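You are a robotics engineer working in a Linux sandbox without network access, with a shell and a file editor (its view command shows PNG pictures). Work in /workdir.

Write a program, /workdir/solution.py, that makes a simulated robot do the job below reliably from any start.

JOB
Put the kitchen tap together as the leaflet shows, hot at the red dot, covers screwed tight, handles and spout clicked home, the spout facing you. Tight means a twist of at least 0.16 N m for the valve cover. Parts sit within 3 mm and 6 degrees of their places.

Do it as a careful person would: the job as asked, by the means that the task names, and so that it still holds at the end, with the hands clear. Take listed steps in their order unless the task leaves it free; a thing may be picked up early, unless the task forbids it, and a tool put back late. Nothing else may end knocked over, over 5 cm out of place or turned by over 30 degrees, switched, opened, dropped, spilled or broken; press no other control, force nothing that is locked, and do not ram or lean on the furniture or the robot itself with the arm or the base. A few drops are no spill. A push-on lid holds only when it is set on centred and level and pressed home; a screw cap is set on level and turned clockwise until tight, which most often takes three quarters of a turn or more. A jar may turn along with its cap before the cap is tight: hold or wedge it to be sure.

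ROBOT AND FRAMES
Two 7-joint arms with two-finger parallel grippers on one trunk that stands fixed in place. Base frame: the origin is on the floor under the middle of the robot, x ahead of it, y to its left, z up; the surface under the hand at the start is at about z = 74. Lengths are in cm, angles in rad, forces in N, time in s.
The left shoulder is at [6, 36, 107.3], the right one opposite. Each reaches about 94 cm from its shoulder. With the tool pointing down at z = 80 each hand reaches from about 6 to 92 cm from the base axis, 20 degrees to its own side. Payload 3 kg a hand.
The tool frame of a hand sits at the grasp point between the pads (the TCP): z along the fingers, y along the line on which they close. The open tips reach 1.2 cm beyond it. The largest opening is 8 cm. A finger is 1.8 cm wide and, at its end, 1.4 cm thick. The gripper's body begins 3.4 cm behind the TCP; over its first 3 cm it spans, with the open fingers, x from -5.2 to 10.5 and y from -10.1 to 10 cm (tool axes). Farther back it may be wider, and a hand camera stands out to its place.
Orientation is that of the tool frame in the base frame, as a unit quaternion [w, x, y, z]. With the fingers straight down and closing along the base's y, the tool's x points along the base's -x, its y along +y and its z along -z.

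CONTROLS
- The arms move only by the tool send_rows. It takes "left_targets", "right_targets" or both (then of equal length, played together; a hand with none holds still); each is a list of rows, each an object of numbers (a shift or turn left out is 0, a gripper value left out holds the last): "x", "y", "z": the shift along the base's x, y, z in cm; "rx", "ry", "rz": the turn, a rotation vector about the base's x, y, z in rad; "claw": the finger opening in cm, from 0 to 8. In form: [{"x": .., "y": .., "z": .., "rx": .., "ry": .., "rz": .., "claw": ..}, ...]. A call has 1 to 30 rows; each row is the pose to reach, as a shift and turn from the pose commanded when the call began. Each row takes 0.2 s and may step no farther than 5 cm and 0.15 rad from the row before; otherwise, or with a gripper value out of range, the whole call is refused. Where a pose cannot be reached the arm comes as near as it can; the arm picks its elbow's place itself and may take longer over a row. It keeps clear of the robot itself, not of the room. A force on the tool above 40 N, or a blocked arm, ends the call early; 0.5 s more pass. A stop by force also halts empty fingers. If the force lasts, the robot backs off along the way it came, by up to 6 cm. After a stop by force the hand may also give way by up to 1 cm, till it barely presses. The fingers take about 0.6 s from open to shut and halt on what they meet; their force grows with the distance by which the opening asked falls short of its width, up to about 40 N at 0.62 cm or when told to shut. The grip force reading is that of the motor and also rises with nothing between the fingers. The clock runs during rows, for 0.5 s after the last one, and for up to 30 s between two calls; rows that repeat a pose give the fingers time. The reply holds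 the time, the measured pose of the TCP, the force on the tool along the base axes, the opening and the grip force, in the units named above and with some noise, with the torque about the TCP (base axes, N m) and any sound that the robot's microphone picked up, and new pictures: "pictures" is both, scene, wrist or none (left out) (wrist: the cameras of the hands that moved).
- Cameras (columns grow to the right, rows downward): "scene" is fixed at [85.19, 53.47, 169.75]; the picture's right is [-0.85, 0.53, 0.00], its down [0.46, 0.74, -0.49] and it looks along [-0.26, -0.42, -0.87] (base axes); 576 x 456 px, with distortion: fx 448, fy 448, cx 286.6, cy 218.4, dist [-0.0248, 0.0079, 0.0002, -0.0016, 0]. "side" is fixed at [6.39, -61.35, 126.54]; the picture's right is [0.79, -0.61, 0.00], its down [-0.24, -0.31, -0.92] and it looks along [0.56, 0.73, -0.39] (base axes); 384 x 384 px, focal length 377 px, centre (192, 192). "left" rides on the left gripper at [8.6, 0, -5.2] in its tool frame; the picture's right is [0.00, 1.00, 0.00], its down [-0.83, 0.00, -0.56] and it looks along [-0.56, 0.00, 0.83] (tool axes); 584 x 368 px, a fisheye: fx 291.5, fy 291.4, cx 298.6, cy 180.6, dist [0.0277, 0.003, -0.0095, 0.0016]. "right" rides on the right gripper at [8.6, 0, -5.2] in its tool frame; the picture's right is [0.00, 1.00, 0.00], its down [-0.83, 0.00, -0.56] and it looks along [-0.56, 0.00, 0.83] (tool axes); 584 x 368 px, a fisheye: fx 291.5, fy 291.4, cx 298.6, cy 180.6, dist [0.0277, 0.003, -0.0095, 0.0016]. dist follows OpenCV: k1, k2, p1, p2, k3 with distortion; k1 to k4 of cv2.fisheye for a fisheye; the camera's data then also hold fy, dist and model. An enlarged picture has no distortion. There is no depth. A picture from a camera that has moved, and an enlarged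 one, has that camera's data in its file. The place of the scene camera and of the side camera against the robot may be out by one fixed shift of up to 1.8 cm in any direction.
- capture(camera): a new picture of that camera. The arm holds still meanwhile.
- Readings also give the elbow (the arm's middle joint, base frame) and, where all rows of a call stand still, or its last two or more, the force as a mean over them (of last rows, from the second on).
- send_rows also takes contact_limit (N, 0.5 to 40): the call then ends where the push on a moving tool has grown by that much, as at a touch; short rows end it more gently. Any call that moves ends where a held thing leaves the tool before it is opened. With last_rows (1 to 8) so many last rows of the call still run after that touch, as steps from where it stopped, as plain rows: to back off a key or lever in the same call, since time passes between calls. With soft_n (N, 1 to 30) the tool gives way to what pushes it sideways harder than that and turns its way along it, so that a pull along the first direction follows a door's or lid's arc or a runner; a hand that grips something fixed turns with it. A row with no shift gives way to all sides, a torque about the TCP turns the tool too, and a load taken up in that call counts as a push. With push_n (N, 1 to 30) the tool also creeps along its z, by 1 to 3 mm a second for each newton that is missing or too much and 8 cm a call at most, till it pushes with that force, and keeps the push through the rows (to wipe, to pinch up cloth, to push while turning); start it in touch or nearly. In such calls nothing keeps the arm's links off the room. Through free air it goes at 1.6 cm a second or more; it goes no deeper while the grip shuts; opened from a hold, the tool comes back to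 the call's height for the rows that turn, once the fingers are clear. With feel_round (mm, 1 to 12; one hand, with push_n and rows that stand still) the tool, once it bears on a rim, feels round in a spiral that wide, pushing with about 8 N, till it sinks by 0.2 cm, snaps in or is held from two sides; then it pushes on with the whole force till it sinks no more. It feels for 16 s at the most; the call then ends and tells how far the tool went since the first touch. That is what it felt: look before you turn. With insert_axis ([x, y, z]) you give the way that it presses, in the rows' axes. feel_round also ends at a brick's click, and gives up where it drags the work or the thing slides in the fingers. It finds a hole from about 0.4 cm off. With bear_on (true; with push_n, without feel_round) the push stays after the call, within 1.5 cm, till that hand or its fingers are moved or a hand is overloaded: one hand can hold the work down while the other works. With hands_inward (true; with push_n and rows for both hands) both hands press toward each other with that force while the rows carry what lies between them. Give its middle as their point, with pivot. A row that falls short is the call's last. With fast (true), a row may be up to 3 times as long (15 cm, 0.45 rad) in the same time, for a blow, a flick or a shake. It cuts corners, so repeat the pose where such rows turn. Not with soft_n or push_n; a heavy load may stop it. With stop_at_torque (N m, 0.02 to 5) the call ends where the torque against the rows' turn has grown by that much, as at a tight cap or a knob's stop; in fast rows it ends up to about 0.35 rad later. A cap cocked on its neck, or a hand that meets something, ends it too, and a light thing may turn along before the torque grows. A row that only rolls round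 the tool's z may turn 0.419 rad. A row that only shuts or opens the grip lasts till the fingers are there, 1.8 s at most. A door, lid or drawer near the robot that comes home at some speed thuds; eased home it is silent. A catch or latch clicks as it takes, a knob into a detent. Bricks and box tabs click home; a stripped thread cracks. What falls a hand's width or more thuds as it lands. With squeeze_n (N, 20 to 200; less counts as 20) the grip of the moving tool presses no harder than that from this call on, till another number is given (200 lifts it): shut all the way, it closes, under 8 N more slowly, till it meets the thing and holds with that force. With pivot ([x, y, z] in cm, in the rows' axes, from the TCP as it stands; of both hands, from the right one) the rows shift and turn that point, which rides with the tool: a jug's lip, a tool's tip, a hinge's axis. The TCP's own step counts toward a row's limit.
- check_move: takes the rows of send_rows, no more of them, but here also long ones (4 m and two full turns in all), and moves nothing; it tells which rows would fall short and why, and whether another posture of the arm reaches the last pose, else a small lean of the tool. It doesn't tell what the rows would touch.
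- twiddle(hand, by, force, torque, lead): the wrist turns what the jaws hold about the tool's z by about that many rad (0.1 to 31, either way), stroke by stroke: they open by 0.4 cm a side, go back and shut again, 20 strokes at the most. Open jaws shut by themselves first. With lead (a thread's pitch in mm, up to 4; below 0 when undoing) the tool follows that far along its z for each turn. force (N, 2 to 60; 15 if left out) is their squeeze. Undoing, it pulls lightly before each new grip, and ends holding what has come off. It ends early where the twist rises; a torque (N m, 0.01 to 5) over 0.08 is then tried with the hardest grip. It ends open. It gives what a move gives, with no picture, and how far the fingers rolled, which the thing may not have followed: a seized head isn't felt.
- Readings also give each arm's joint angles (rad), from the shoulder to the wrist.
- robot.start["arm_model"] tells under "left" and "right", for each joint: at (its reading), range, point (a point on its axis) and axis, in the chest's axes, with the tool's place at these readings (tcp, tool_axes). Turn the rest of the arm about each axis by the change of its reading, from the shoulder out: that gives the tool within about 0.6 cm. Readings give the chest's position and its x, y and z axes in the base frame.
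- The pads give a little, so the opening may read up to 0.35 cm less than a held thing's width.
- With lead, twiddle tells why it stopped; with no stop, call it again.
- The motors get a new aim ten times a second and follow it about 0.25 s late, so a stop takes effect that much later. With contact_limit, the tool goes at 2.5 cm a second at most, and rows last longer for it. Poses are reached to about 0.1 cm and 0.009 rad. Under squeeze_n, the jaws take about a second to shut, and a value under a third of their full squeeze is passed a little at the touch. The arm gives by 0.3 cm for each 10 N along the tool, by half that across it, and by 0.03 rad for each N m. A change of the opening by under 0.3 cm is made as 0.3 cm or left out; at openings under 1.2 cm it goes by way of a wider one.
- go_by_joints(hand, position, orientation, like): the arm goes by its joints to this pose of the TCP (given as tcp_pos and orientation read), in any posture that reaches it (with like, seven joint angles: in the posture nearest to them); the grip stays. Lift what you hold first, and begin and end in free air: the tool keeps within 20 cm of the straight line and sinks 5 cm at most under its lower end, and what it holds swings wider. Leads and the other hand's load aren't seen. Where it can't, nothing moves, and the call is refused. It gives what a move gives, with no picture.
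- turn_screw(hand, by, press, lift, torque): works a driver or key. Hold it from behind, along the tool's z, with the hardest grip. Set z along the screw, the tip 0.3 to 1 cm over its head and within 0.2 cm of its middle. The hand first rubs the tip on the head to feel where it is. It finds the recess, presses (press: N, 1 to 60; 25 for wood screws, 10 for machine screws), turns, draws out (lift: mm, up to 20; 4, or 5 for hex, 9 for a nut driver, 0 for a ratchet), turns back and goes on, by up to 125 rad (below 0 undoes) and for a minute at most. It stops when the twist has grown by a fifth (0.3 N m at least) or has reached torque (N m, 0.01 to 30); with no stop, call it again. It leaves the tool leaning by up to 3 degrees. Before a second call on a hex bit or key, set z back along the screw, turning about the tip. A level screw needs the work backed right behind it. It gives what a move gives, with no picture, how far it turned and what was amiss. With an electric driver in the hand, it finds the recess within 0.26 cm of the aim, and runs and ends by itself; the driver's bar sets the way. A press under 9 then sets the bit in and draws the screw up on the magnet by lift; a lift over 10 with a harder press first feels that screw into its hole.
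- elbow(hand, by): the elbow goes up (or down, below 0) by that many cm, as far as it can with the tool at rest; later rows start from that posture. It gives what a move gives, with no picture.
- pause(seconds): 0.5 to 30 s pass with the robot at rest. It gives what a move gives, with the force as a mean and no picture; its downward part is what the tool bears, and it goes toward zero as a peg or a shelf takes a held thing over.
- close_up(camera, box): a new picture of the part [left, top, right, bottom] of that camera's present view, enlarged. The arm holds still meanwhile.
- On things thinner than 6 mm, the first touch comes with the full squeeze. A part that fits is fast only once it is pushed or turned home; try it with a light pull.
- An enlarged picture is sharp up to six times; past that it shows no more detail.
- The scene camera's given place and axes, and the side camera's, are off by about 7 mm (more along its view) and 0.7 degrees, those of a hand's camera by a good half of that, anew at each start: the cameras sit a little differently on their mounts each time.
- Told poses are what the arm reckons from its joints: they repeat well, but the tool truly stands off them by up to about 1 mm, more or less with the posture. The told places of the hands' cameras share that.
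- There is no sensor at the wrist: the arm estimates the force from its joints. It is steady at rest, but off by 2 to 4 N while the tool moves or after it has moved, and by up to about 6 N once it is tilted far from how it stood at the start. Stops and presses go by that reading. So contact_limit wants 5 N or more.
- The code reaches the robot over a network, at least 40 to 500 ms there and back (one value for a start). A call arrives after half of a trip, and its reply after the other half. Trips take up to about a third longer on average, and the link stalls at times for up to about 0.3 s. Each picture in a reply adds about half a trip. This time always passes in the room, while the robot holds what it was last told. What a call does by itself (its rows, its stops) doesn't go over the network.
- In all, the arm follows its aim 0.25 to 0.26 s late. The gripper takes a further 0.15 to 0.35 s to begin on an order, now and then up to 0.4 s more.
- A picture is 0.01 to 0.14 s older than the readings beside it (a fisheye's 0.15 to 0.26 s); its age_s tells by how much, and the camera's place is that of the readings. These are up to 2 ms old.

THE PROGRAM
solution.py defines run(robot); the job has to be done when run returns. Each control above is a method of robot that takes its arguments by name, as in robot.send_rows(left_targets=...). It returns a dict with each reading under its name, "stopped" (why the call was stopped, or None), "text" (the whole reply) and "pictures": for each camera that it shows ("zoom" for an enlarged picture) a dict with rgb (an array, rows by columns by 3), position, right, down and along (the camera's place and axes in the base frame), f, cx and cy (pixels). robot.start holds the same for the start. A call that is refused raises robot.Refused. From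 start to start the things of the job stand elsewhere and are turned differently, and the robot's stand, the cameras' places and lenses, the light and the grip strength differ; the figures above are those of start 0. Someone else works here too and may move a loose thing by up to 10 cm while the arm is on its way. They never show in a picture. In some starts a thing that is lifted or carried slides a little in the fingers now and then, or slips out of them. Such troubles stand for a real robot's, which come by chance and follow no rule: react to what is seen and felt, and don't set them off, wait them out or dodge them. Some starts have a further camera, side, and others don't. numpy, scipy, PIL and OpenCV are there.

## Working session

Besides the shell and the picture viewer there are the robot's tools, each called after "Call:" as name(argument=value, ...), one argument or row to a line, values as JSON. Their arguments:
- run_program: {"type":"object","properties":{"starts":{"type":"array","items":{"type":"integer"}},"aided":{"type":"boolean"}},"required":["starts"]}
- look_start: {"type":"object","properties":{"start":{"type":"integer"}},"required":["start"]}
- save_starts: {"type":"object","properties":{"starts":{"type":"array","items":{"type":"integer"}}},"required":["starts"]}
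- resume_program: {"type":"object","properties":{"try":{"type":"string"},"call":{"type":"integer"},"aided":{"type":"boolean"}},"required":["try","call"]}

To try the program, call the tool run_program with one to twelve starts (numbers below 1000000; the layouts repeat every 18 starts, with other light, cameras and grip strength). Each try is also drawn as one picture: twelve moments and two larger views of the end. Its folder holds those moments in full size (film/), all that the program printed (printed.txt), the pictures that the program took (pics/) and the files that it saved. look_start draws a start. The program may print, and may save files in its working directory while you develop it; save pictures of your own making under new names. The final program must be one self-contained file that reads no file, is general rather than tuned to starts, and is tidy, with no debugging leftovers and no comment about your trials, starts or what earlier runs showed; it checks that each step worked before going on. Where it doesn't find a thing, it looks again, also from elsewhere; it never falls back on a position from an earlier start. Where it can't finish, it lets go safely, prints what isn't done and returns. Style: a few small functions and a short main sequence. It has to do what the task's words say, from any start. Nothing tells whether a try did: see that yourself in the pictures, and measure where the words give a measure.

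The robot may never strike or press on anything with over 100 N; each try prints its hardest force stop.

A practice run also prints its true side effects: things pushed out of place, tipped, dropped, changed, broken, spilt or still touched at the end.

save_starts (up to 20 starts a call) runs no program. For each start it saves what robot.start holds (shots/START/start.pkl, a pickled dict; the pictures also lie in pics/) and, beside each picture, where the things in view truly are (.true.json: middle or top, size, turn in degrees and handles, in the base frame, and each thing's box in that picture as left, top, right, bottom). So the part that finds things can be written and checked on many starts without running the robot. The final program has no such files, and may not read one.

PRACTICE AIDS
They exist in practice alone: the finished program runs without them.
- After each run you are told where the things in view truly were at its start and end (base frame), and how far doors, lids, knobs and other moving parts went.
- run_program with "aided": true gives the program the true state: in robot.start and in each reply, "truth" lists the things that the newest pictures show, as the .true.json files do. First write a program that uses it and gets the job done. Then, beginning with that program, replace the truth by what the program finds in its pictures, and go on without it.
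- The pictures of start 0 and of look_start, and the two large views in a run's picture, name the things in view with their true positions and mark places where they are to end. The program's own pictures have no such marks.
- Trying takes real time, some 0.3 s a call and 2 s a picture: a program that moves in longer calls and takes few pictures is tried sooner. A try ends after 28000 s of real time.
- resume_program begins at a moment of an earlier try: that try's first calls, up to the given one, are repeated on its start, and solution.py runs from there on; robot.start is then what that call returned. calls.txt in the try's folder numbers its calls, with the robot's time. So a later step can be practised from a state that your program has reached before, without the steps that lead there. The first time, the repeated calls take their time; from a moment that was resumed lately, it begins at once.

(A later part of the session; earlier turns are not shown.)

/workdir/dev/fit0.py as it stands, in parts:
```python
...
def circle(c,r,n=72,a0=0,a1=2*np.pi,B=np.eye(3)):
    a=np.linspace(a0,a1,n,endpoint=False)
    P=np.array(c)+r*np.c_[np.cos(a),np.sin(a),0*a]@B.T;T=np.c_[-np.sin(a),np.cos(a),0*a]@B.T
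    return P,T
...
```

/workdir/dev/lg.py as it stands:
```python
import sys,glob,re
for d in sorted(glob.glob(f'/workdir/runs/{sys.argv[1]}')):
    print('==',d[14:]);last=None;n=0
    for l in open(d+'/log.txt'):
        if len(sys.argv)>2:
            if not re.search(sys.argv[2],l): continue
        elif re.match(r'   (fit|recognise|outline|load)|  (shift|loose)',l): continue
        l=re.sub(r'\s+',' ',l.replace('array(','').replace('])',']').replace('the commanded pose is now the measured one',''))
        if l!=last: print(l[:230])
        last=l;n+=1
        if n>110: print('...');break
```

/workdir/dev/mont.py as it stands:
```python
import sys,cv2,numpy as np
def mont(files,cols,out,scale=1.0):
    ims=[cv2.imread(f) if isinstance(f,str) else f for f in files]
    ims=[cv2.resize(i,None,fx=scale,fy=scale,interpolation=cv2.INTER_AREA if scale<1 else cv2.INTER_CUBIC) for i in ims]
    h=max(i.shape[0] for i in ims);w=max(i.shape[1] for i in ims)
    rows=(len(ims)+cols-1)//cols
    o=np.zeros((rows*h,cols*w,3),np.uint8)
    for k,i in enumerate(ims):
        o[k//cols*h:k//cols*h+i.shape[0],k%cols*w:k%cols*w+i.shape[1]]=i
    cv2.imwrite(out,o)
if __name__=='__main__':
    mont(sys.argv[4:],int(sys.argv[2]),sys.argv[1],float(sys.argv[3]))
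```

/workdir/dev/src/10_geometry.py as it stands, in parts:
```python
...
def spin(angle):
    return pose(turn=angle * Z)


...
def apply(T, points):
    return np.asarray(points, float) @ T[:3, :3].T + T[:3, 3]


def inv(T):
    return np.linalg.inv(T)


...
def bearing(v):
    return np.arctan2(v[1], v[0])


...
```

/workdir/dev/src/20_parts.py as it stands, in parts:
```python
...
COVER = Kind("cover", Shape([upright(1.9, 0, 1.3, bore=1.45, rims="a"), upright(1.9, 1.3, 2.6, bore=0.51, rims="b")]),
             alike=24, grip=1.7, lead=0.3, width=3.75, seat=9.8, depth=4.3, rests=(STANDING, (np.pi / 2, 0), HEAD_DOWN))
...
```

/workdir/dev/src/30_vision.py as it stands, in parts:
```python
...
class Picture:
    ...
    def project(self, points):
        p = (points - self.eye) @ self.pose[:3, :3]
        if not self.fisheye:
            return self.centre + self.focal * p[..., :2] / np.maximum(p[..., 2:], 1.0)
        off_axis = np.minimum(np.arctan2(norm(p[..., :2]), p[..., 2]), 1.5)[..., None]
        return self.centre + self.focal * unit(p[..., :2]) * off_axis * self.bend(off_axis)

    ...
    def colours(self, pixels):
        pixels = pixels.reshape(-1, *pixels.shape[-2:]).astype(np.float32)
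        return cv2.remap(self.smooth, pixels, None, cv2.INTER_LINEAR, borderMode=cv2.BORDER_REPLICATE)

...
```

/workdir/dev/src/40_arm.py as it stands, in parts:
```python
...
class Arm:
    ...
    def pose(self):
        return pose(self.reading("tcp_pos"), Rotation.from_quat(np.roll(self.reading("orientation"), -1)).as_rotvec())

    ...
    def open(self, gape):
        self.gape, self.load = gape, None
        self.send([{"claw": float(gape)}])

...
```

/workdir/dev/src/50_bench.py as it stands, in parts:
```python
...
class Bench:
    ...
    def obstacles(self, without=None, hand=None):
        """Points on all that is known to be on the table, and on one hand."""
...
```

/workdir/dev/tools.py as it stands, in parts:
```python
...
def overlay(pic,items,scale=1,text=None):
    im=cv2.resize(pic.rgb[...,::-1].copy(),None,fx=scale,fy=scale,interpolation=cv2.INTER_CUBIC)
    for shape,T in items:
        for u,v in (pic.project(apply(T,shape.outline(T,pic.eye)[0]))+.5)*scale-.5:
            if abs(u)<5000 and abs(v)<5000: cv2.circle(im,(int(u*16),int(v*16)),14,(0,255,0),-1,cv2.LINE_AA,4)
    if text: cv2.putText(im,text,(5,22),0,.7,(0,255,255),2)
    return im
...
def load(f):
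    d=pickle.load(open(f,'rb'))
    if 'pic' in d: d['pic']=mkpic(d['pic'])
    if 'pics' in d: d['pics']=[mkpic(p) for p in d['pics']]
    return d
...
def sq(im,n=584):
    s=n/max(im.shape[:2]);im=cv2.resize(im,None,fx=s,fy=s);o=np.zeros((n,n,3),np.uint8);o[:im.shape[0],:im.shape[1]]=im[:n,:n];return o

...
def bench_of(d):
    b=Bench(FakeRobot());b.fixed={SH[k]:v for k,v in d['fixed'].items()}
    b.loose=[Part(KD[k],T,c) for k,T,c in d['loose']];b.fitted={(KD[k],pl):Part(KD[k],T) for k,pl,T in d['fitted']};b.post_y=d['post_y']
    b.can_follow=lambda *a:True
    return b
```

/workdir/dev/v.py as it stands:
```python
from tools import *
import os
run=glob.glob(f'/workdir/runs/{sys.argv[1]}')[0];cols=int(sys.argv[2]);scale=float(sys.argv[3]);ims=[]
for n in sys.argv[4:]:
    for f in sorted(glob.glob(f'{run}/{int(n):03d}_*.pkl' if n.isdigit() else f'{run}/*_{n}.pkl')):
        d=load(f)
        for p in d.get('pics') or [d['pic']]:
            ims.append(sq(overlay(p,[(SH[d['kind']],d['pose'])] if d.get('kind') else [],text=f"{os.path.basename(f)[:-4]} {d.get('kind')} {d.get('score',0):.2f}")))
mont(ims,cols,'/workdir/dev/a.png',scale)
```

```bash
cd /workdir/dev; python3 lg.py '019_start13' | cut -c1-190 | sed -n 8,50p; python3 lg.py '019_start16' | cut -c1-190 | sed -n 8,50p
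```

```text
 seen valve True (0.06, -1) 
PLAN #115 cover [73.5 48.7 74. 0. ] ('left', 3.8, [73.5, 48.7, 76. , -0. , -0. , -0.7], [64.5, 21.6, 85.8, -0. , -0. , -1. ], 0) cpu 3.9 
 push 8 left 0.51 off [-0.04 0.04] F [0.5, 0.4, 0.9] True 
 seen cover False (0.47, 0) 
 touch screw_tight left [64.5 21.6 86.2 -0. -0. 0. -1. ] 
 # 142 twiddle 317.3 fingers rolled: 18.85 
 # 143 twiddle 339.0 fingers rolled: 0.017 STOP the twist at the wrist rose to the torque asked for 
 seen cover True (-0.01, 0) 
SURVEY 1 
PLAN #167 cover [60. 45.5 74. 0. ] ('left', 3.8, [60. , 45.5, 76. , -0. , -0. , -0.6], [64.4, 6.6, 85.8, -0. , -0. , -1.3], 0) cpu 5.0 
Trying again: the cover is not where it was. 
PLAN #184 cover [64.2 53.8 74. 0. ] ('left', 3.8, [64.2, 53.8, 76. , -0. , -0. , -0.4], [64.4, 6.6, 85.8, -0. , -0. , -1.3], 0) cpu 4.1 
 # 193 send_ro 418.0 STOP the held thing left the tool; the commanded pose is now the 
Trying again: the cover slipped out of the fingers. 
PLAN #199 cover [64.2 53.8 74. 0. ] ('left', 3.8, [64.2, 53.8, 76. , -0. , -0. , -0.9], [64.4, 6.6, 85.8, -0. , -0. , -1.3], 0) cpu 3.9 
 # 209 send_ro 444.9 heard: thud STOP the held thing left the tool; the commanded pose is now the 
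Trying again: the cover slipped out of the fingers. 
PLAN #215 cover [ 54.6 49.3 76.6 180. ] ('left', 3.8, [54.7, 49.2, 75.6, 0.4, 0. , 1.7], [42.1, 23.7, 76.7, 1. , 0.3, -1.3], 95) cpu 34.9 
 # 226 send_ro 500.2 STOP the held thing left the tool; the commanded pose is now the 
Trying again: the cover slipped out of the fingers. 
PLAN #232 cover [ 56.4 46.4 76.6 180. ] ('left', 3.8, [56.4, 46.4, 75.4, -0. , -0. , -0.7], [42. , 24. , 75.4, -0. , -0. , -1. ], 180) cpu 93.9 
 push 6 left 0.03 off [ 0.01 -0.03] F [-1.8, -0.1, 2.0] True 
PLAN #252 cover [ 42. 23.9 76.6 180. ] ('right', 3.8, [42. , 23.8, 75.6, 0.4, 0. , 1.6], [41.7, 24.2, 76.7, -0.5, -0.9, 2.6], 95) cpu 56.2 
 push 6 left -0.18 off [ 0.03 -0.05] F [1.0, 0.9, 0.9] False 
PLAN #274 cover [40.7 24.8 75.9 90. ] ('left', 3.8, [42.4, 23.8, 76.1, 0.4, 0.7, -0.5], [64.3, 6.7, 85.7, -0.7, -0.4, -1. ], 0) cpu 10.4 
 push 8 left 0.74 off [ 0.04 -0.07] F [-1.4, 1.0, 4.5] True 
 seen cover False (0.47, 0) 
 touch screw_tight left [64.4 6.6 86.2 -0. -0. 0. -1.2] 
 # 298 twiddle 770.0 fingers rolled: 18.675 
 # 299 twiddle 826.6 fingers rolled: 4.259 STOP the twist at the wrist rose to the torque asked for 
 seen cover True (-0.02, 0) 
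PLAN #304 handle hot [50.3 2. 74. 0. ] ('left', 2.7, [50.3, 2. , 76.4, -0. , -0. , -0.8], [64.5, 21.6, 89.4, -0. , -0. , -0.8], 0) cpu 1.4 
 push 8 left 0.05 off [0.07 0.05] F [-0.2, -1.5, 2.3] True 
 # 320 send_ro 863.6 heard: snap 
 push 30 left -0.08 off [ 0.01 -0.02] F [0.3, -2.4, 2.6] True 
 seen handle True (-0.04, -2) 
PLAN #325 handle cold [ 54.6 -11. 74. 0. ] ('left', 2.7, [ 54.5, -11. , 76.4, -0. , -0. , -1. ], [64.4, 6.6, 89.4, -0. , -0. , -0.8], 0) cpu 1.5 
 push 8 left 0.06 off [ 0.04 -0.01] F [-0.7, 0.4, 3.7] True 
 # 341 send_ro 902.6 heard: snap 
 push 30 left -0.08 off [ 0.03 -0.05] F [-1.3, -0.1, 3.1] True 
 seen handle True (-0.08, -1) 
PLAN #346 bush [55. 9.6 74. 0. ] ('left', 3.3, [55. , 9.6, 77.1, -0. , -0. , -0.2], [64.5, 14.1, 84.9, -0. , -0. , -0.8], 0) cpu 9.8 
 push 8 left 2.0 off [0.03 0. ] F [-0.3, 0.0, 1.7] True 
 # 79 check_m None left hand would fall short: row 5, 6, 7, 8, 9 (row 5: joint 7 at its end (1 is at the shoulder); short by 1.5 cm and 0.541 rad; another post 
PLAN #80 valve hot [83.6 0. 74. 0. ] ('left', 2.2, [83.2, -0.1, 77.4, 0.1, -0.5, -2.9], [69.4, 6.1, 85.8, 0.5, 0. , -1.6], 0) cpu 1.2 
 push 8 left 0.37 off [-0.02 -0.03] F [-0.8, 1.1, 1.3] True 
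 seen valve True (-0.02, 0) 
PLAN #102 valve cold [51.4 8.5 74. 0. ] ('right', 2.2, [51.4, 8.5, 77.5, 0. , -0. , 1. ], [69.5, -8.4, 86. , 0. , 0. , 1.6], 0) cpu 5.1 
 push 8 left 0.03 off [-0. 0.08] F [1.1, 1.9, 0.6] True 
 seen valve True (0.08, 0) 
PLAN #123 cover [84.2 27.3 74. 0. ] ('left', 3.8, [84.2, 27.3, 76. , -0. , -0.2, -0.1], [69.4, 6.6, 85.8, -0.2, -0.1, -1. ], 0) cpu 4.4 
 push 8 left 0.81 off [0.04 0. ] F [0.3, -0.1, 0.6] True 
 seen cover False (0.53, 0) 
 touch screw_tight left [69.4 6.6 86.2 -0. -0. 0. -1.2] 
 # 147 twiddle 337.3 fingers rolled: 18.675 
 # 148 twiddle 389.0 fingers rolled: 4.224 STOP the twist at the wrist rose to the torque asked for 
 seen cover True (0.04, 0) 
PLAN #154 cover [57.7 9.4 74. 0. ] ('right', 3.8, [57.7, 9.4, 76. , 0. , 0. , 2.1], [69.5, -8.4, 85.8, 0. , -0. , 1.3], 0) cpu 8.9 
 # 165 send_ro 428.4 STOP the held thing left the tool; the commanded pose is now the 
Trying again: the cover slipped out of the fingers. 
PLAN #172 cover [ 54.1 5.1 76.6 180. ] ('left', 3.8, [54.1, 5.1, 75.4, -0. , -0. , -0.6], [42. , 6. , 75.4, -0. , -0. , -1.6], 180) cpu 82.0 
 push 6 left 0.03 off [0.04 0. ] F [0.9, 0.6, 1.7] True 
PLAN #192 cover [ 42. 6. 76.6 180. ] ('right', 3.8, [42. , 5.9, 75.6, 0.4, -0. , 1.5], [41.9, 6.3, 76.7, -1. , -0.3, 1.8], 95) cpu 44.3 
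 # 201 send_ro 553.4 STOP the held thing left the tool; the commanded pose is now the 
Trying again: the cover slipped out of the fingers. 
PLAN #207 cover [ 43. 5.8 76.6 180. ] ('right', 3.8, [43. , 5.7, 75.6, 0.4, 0. , 1.6], [41.9, 6.3, 76.7, -1. , -0.3, 1.8], 95) cpu 38.9 
 push 6 left -0.21 off [0.05 0.01] F [-1.3, -0.3, 2.6] False 
PLAN #226 cover [42.7 5.1 75.9 90. ] ('right', 3.8, [42.1, 7. , 76.1, -0.8, -0.2, 1.8], [69.4, -8.6, 85.7, 0.7, -0.4, 1. ], 0) cpu 5.2 
Trying again: the cover lies another way round. 
PLAN #238 cover [41.7 7.6 75.9 90. ] ('left', 3.8, [42.2, 5.8, 76.1, 0.8, 0.2, -1.3], [69.4, -8.2, 85.7, -0.7, -0.4, -1. ], 0) cpu 5.0 
Trying again: the cover lies another way round. 
PLAN #250 cover [42. 4.9 75.9 90. ] ('right', 3.8, [41.5, 6.8, 76.1, -0.8, -0.2, 1.8], [69.4, -8.6, 85.7, 0.7, -0.4, 1. ], 0) cpu 6.0 
Trying again: the cover lies another way round. 
PLAN #263 cover [41.7 7.6 75.9 90. ] ('left', 3.8, [42.2, 5.8, 76.1, 0.5, 0.1, -1.3], [69.2, -8.3, 85.6, -0.5, -0.9, -0.5], 0) cpu 7.5 
 LOAD True 3.7 [ 0.07 -0.01 -0.14] [-0. -0. 0.01] true-fit None 
 push 8 left 0.47 off [-0.06 -0.04] F [0.9, -0.8, 2.9] True 
 seen cover False (0.54, 0) 
 touch screw_tight left [69.5 -8.4 86.2 -0. -0. 0. -1.4] 
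 # 287 twiddle 820.5 fingers rolled: 18.5 
 # 288 twiddle 843.3 fingers rolled: 0.192 STOP the twist at the wrist rose to the torque asked for 
 seen cover True (0.03, 0) 
PLAN #293 handle hot [ 52.9 -19.4 74. 0. ] ('left', 2.7, [ 52.9, -19.4, 76.4, -0. , -0. , -1.4], [69.4, 6.6, 89.4, -0. , -0. , -0.8], 0) cpu 1.5 
 LOAD True 2.68 [ 0.31 -0.1 0.01] [0.01 0.04 0.04] true-fit None 
 push 8 left 1.71 off [0.02 0.02] F [0.1, 0.8, 1.7] True 
 # 309 send_ro 883.4 the left tool went since the first touch: [-0.22, -0.08, -1.53] STOP it sank and bears again, or is held from two sides; the comm 
 # 310 send_ro 888.2 heard: snap 
```

```bash
cd /workdir/dev; python3 lg.py '019_start14' | cut -c1-190 | head -12; python3 lg.py '019_start17' | cut -c1-190 | head -30; grep loose ../runs/019_start1[47]/log.txt | cut -c1-330 | head -20 | awk 'NR<3||NR>9' | head -6
```

```text
== 019_start14
SURVEY 0 
PLAN #72 valve hot [71.1 -2.7 74. 0. ] None cpu 15.7 
PLAN #74 valve hot [71.1 -2.7 74. 0. ] ('left', 2.2, [76.5, 8.3, 77.5, -0.1, -0. , -1.1], [42. , 15. , 77.5, -0.1, -0. , -1.3], 0) cpu 2.9 
 push 6 left -0.01 off [ 0.02 -0.03] F [-0.9, -2.2, 1.8] True 
PLAN #92 valve hot [71.1 -2.7 74. 0. ] None cpu 11.1 
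PLAN #92 valve hot [71.1 -2.7 74. 0. ] None cpu 0.0 
Trying again: no way is found to bring the valve to its place. 
SURVEY 1 
PLAN #119 valve hot [71.1 -2.6 74. 0. ] None cpu 9.3 
PLAN #119 valve hot [71.1 -2.6 74. 0. ] None cpu 0.0 
Trying again: no way is found to bring the valve to its place. 
== 019_start17
SURVEY 0 
PLAN #74 valve hot [47. 10.5 74. 0. ] ('left', 2.2, [47. , 10.5, 77.5, -0. , 0. , -1.6], [69.7, 6.6, 86. , -0. , 0. , -1.6], 0) cpu 5.3 
 push 8 left 0.01 off [ 0.02 -0.01] F [-0.9, -2.3, 0.5] True 
 seen valve True (-0.02, -1) 
PLAN #95 valve cold [59.7 -5.8 74. 0. ] ('right', 2.2, [59.7, -5.8, 77.5, 0. , -0. , 0.4], [69.5, -8.4, 86. , 0. , -0. , 1.6], 0) cpu 4.4 
 # 105 send_ro 205.9 heard: thud STOP the held thing left the tool; the commanded pose is now the 
Trying again: the valve slipped out of the fingers. 
PLAN #110 valve cold [59.4 -3.4 74.9 85.4] None cpu 21.0 
PLAN #110 valve cold [59.4 -3.4 74.9 85.4] None cpu 0.0 
Trying again: no way is found to bring the valve to its place. 
PLAN #115 valve cold [59.3 -3.4 74.9 85.4] None cpu 20.1 
PLAN #115 valve cold [59.3 -3.4 74.9 85.4] None cpu 0.0 
Trying again: no way is found to bring the valve to its place. 
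PLAN #120 valve cold [59.4 -3.4 74.9 85.4] None cpu 18.0 
PLAN #120 valve cold [59.4 -3.4 74.9 85.4] None cpu 0.0 
Trying again: no way is found to bring the valve to its place. 
PLAN #125 valve cold [59.4 -3.4 74.9 85.4] None cpu 20.6 
PLAN #125 valve cold [59.4 -3.4 74.9 85.4] None cpu 0.0 
Trying again: no way is found to bring the valve to its place. 
PLAN #130 valve cold [59.4 -3.4 74.9 85.4] None cpu 15.5 
PLAN #130 valve cold [59.4 -3.4 74.9 85.4] None cpu 0.0 
Trying again: no way is found to bring the valve to its place. 
PLAN #135 valve cold [59.4 -3.4 74.9 85.4] None cpu 17.8 
PLAN #135 valve cold [59.4 -3.4 74.9 85.4] None cpu 0.0 
Trying again: no way is found to bring the valve to its place. 
PLAN #140 valve cold [59.4 -3.4 74.9 85.4] None cpu 17.0 
PLAN #140 valve cold [59.4 -3.4 74.9 85.4] None cpu 0.0 
Trying again: no way is found to bring the valve to its place. 
Stopped: a step failed again and again. Not done: cold valve, hot cover, cold cover, hot handle, cold handle, middle bush, middle spout 
../runs/019_start14/log.txt:  loose [('bush', '', 50.0, -3.2), ('handle', 'hot', 48.4, -18.3), ('cover', '', 68.4, 25.8), ('cover', '', 78.3, 20.9), ('valve', 'cold', 76.6, 8.3), ('valve', 'hot', 71.1, -2.6), ('spout', '', 72.4, -35.0), ('handle', 'cold', 42.8, -30.5)]
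../runs/019_start14/log.txt:  loose [('bush', '', 50.0, -3.2), ('handle', 'hot', 48.4, -18.3), ('cover', '', 68.4, 25.8), ('cover', '', 78.3, 20.9), ('spout', '', 72.4, -35.0), ('handle', 'cold', 42.8, -30.5), ('valve', 'cold', 42.0, 15.0), ('valve', 'hot', 71.1, -2.6)]
```

```bash
cd /workdir/dev; cat > t9.py <<'E'
from tools import *
def top(b,extra=(),n=900,c=(66,0),w=60):
    im=np.full((n,n,3),255,np.uint8)
    def px(p): return np.c_[n/2-(p[:,1]-c[1])*n/w,n/2-(p[:,0]-c[0])*n/w].astype(int)
    P=b.obstacles();P=P[np.argsort(P[:,2])]
    for (u,v),z in zip(px(P),P[:,2]):
        col=cv2.applyColorMap(np.uint8([[np.clip((z-74)*18,0,255)]]),cv2.COLORMAP_JET)[0,0];cv2.circle(im,(int(u),int(v)),3,tuple(map(int,col)),-1)
    return im
if __name__=='__main__':
    ims=[]
    for f in sys.argv[1:]:
        d=pickle.load(open(sorted(glob.glob(f'/workdir/runs/{f}'))[0],'rb'));b=bench_of(d)
        print({k:v[:3,3].round(1) for k,v in d['fixed'].items()})
        ims.append(top(b,c=d['part'][1][:2,3]))
    mont(ims,3,'/workdir/dev/a.png',.6)
E
python3 t9.py '019_start14/*noplan.pkl' '019_start17/*noplan.pkl' '018_start4/021_noplan.pkl'
```

```text
{'TAP': array([64.5, -6. , 74. ]), 'RACK': array([67.6, 15. , 74. ]), 'LEAFLET': array([85.2, -0.8, 74. ])}
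{'TAP': array([69.6, -0.9, 74. ]), 'RACK': array([72.8, 20.2, 74. ]), 'LEAFLET': array([85.2, 11.6, 74. ])}
{'TAP': array([74.5, -5.9, 74. ]), 'RACK': array([77.4, 15. , 74. ]), 'LEAFLET': array([95.4, -5.4, 74. ])}
```

View /workdir/dev/a.png

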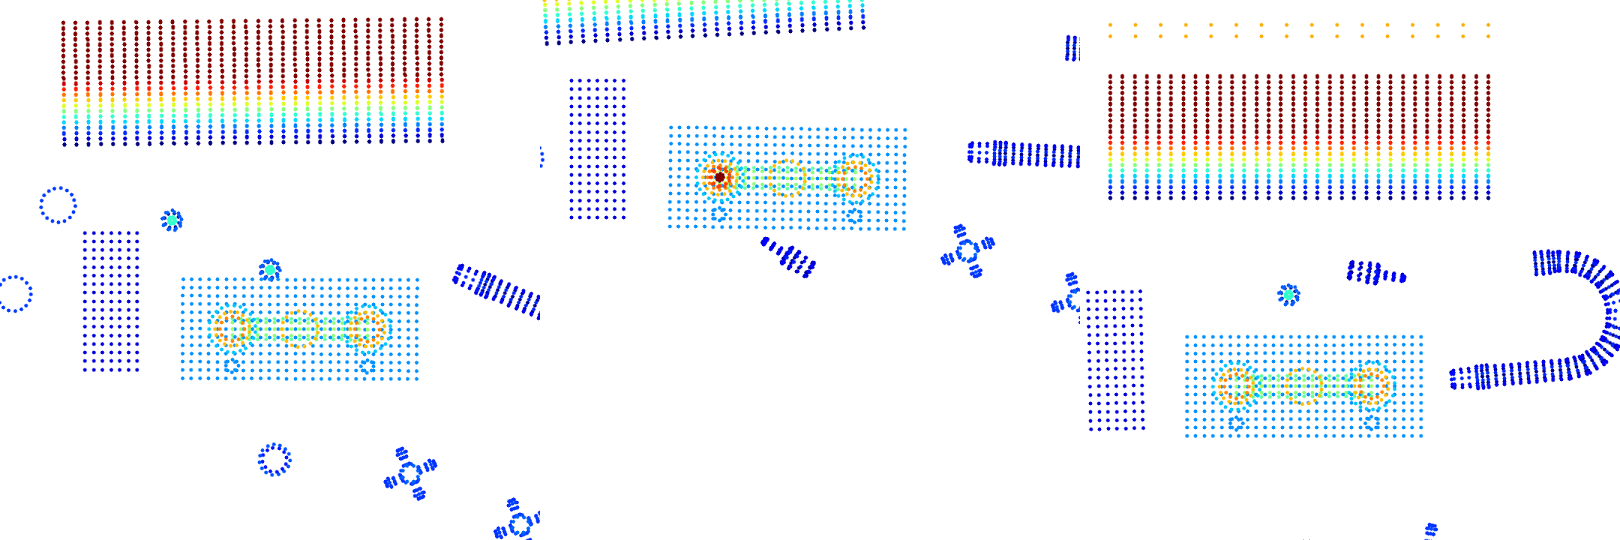

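```bash
cd /workdir/dev; grep -n -B1 -A22 "PLAN #226" ../runs/019_start16/log.txt | cut -c1-110 | grep -E "recog|fit"
```

```text
103-   recognise 67 0.56 cover  [  42.66    5.14   75.87   90.   -164.41] cpu 1.5
105-   fit 69 check_place cover 0.56 [  41.97    4.93   75.87   90.   -165.35]
106-   recognise 70 0.63 cover  [  41.97    4.93   75.87   90.   -165.36] cpu 0.3
107-   fit 71 check_place cover 0.55 [  42.38    5.09   75.87   90.   -165.82]
108-   recognise 72 0.7 cover  [41.73  7.61 75.87 90.   14.27] cpu 0.3
111-   fit 74 check_place cover 0.69 [41.3   7.46 75.87 90.   14.77]
112-   recognise 75 0.51 cover  [ 42.88   7.34  75.87  90.   -76.64] cpu 0.2
113-   fit 76 check_place cover 0.72 [40.9   7.35 75.87 90.   14.68]
114-   recognise 77 0.99 cover  [  41.96    4.94   75.87   90.   -165.27] cpu 0.3
117-   fit 79 check_place cover 0.54 [  41.96    4.95   75.87   90.   -165.34]
118-   recognise 80 0.45 cover  [ 40.38   6.01  75.87  90.   104.73] cpu 0.2
119-   fit 81 check_place cover 0.54 [  42.37    5.04   75.87   90.   -165.77]
120-   recognise 82 0.69 cover  [41.72  7.56 75.87 90.   14.38] cpu 0.3
123-   fit 84 check_place cover 0.66 [41.73  7.59 75.87 90.   14.29]
124-   recognise 85 0.71 cover  [41.73  7.59 75.87 90.   14.22] cpu 0.3
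125-   fit 86 check_place cover 0.43 [41.07  7.37 75.87 90.   14.91]
126-   recognise 87 0.54 cover  [41.62  7.53 75.87 90.   15.61] cpu 0.3
```

```bash
cd /workdir/dev; python3 v.py '019_start16' 6 0.5 67 69 70 71 72 74 75 76 77 80 82 86
```

```text
(no output)
```

View /workdir/dev/a.png

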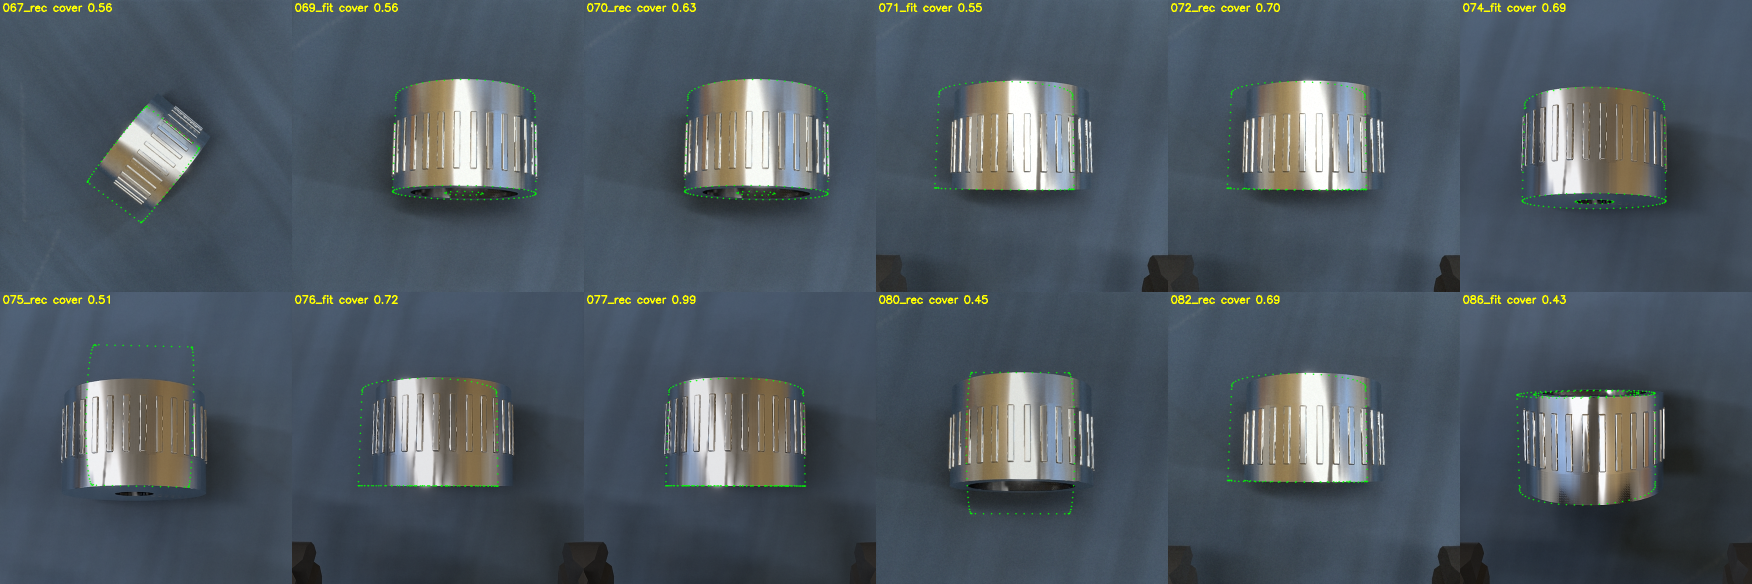

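```bash
cd /workdir/dev; cat > t10.py <<'E'
from tools import *
ims=[]
for f in sorted(glob.glob('/workdir/runs/01[3-9]*/*_rec.pkl')):
    d=pickle.load(open(f,'rb'))
    if d['kind']!='cover' or abs(d['pose'][2,2])>.3 or d['score']<.5: continue
    d=load(f);picture,T=d['pic'],d['pose']
    facing = bearing(apply(inv(T), picture.eye))
    rings = [[apply(spin(facing + a), [1.9, 0, z]) for a in np.linspace(-0.7, 0.7, 60)] for z in (0.6, 2.0)]
    foot, top = np.median(np.abs(np.diff(picture.colours(picture.project(apply(T, rings))), n=2, axis=1)).sum(2),axis=1)
    U=T if foot>top else T@pose(2.6*Z,np.pi*X)
    im=overlay(picture,[(COVER.shape,U)],text=f'{foot:.1f} {top:.1f}');u=picture.project(U[:3,3]);cv2.circle(im,(int(u[0]),int(u[1])),9,(0,0,255),-1)
    ims.append(sq(im))
mont(ims,7,'a.png',.42);print(len(ims))
E
python3 t10.py
```

```text
14
```

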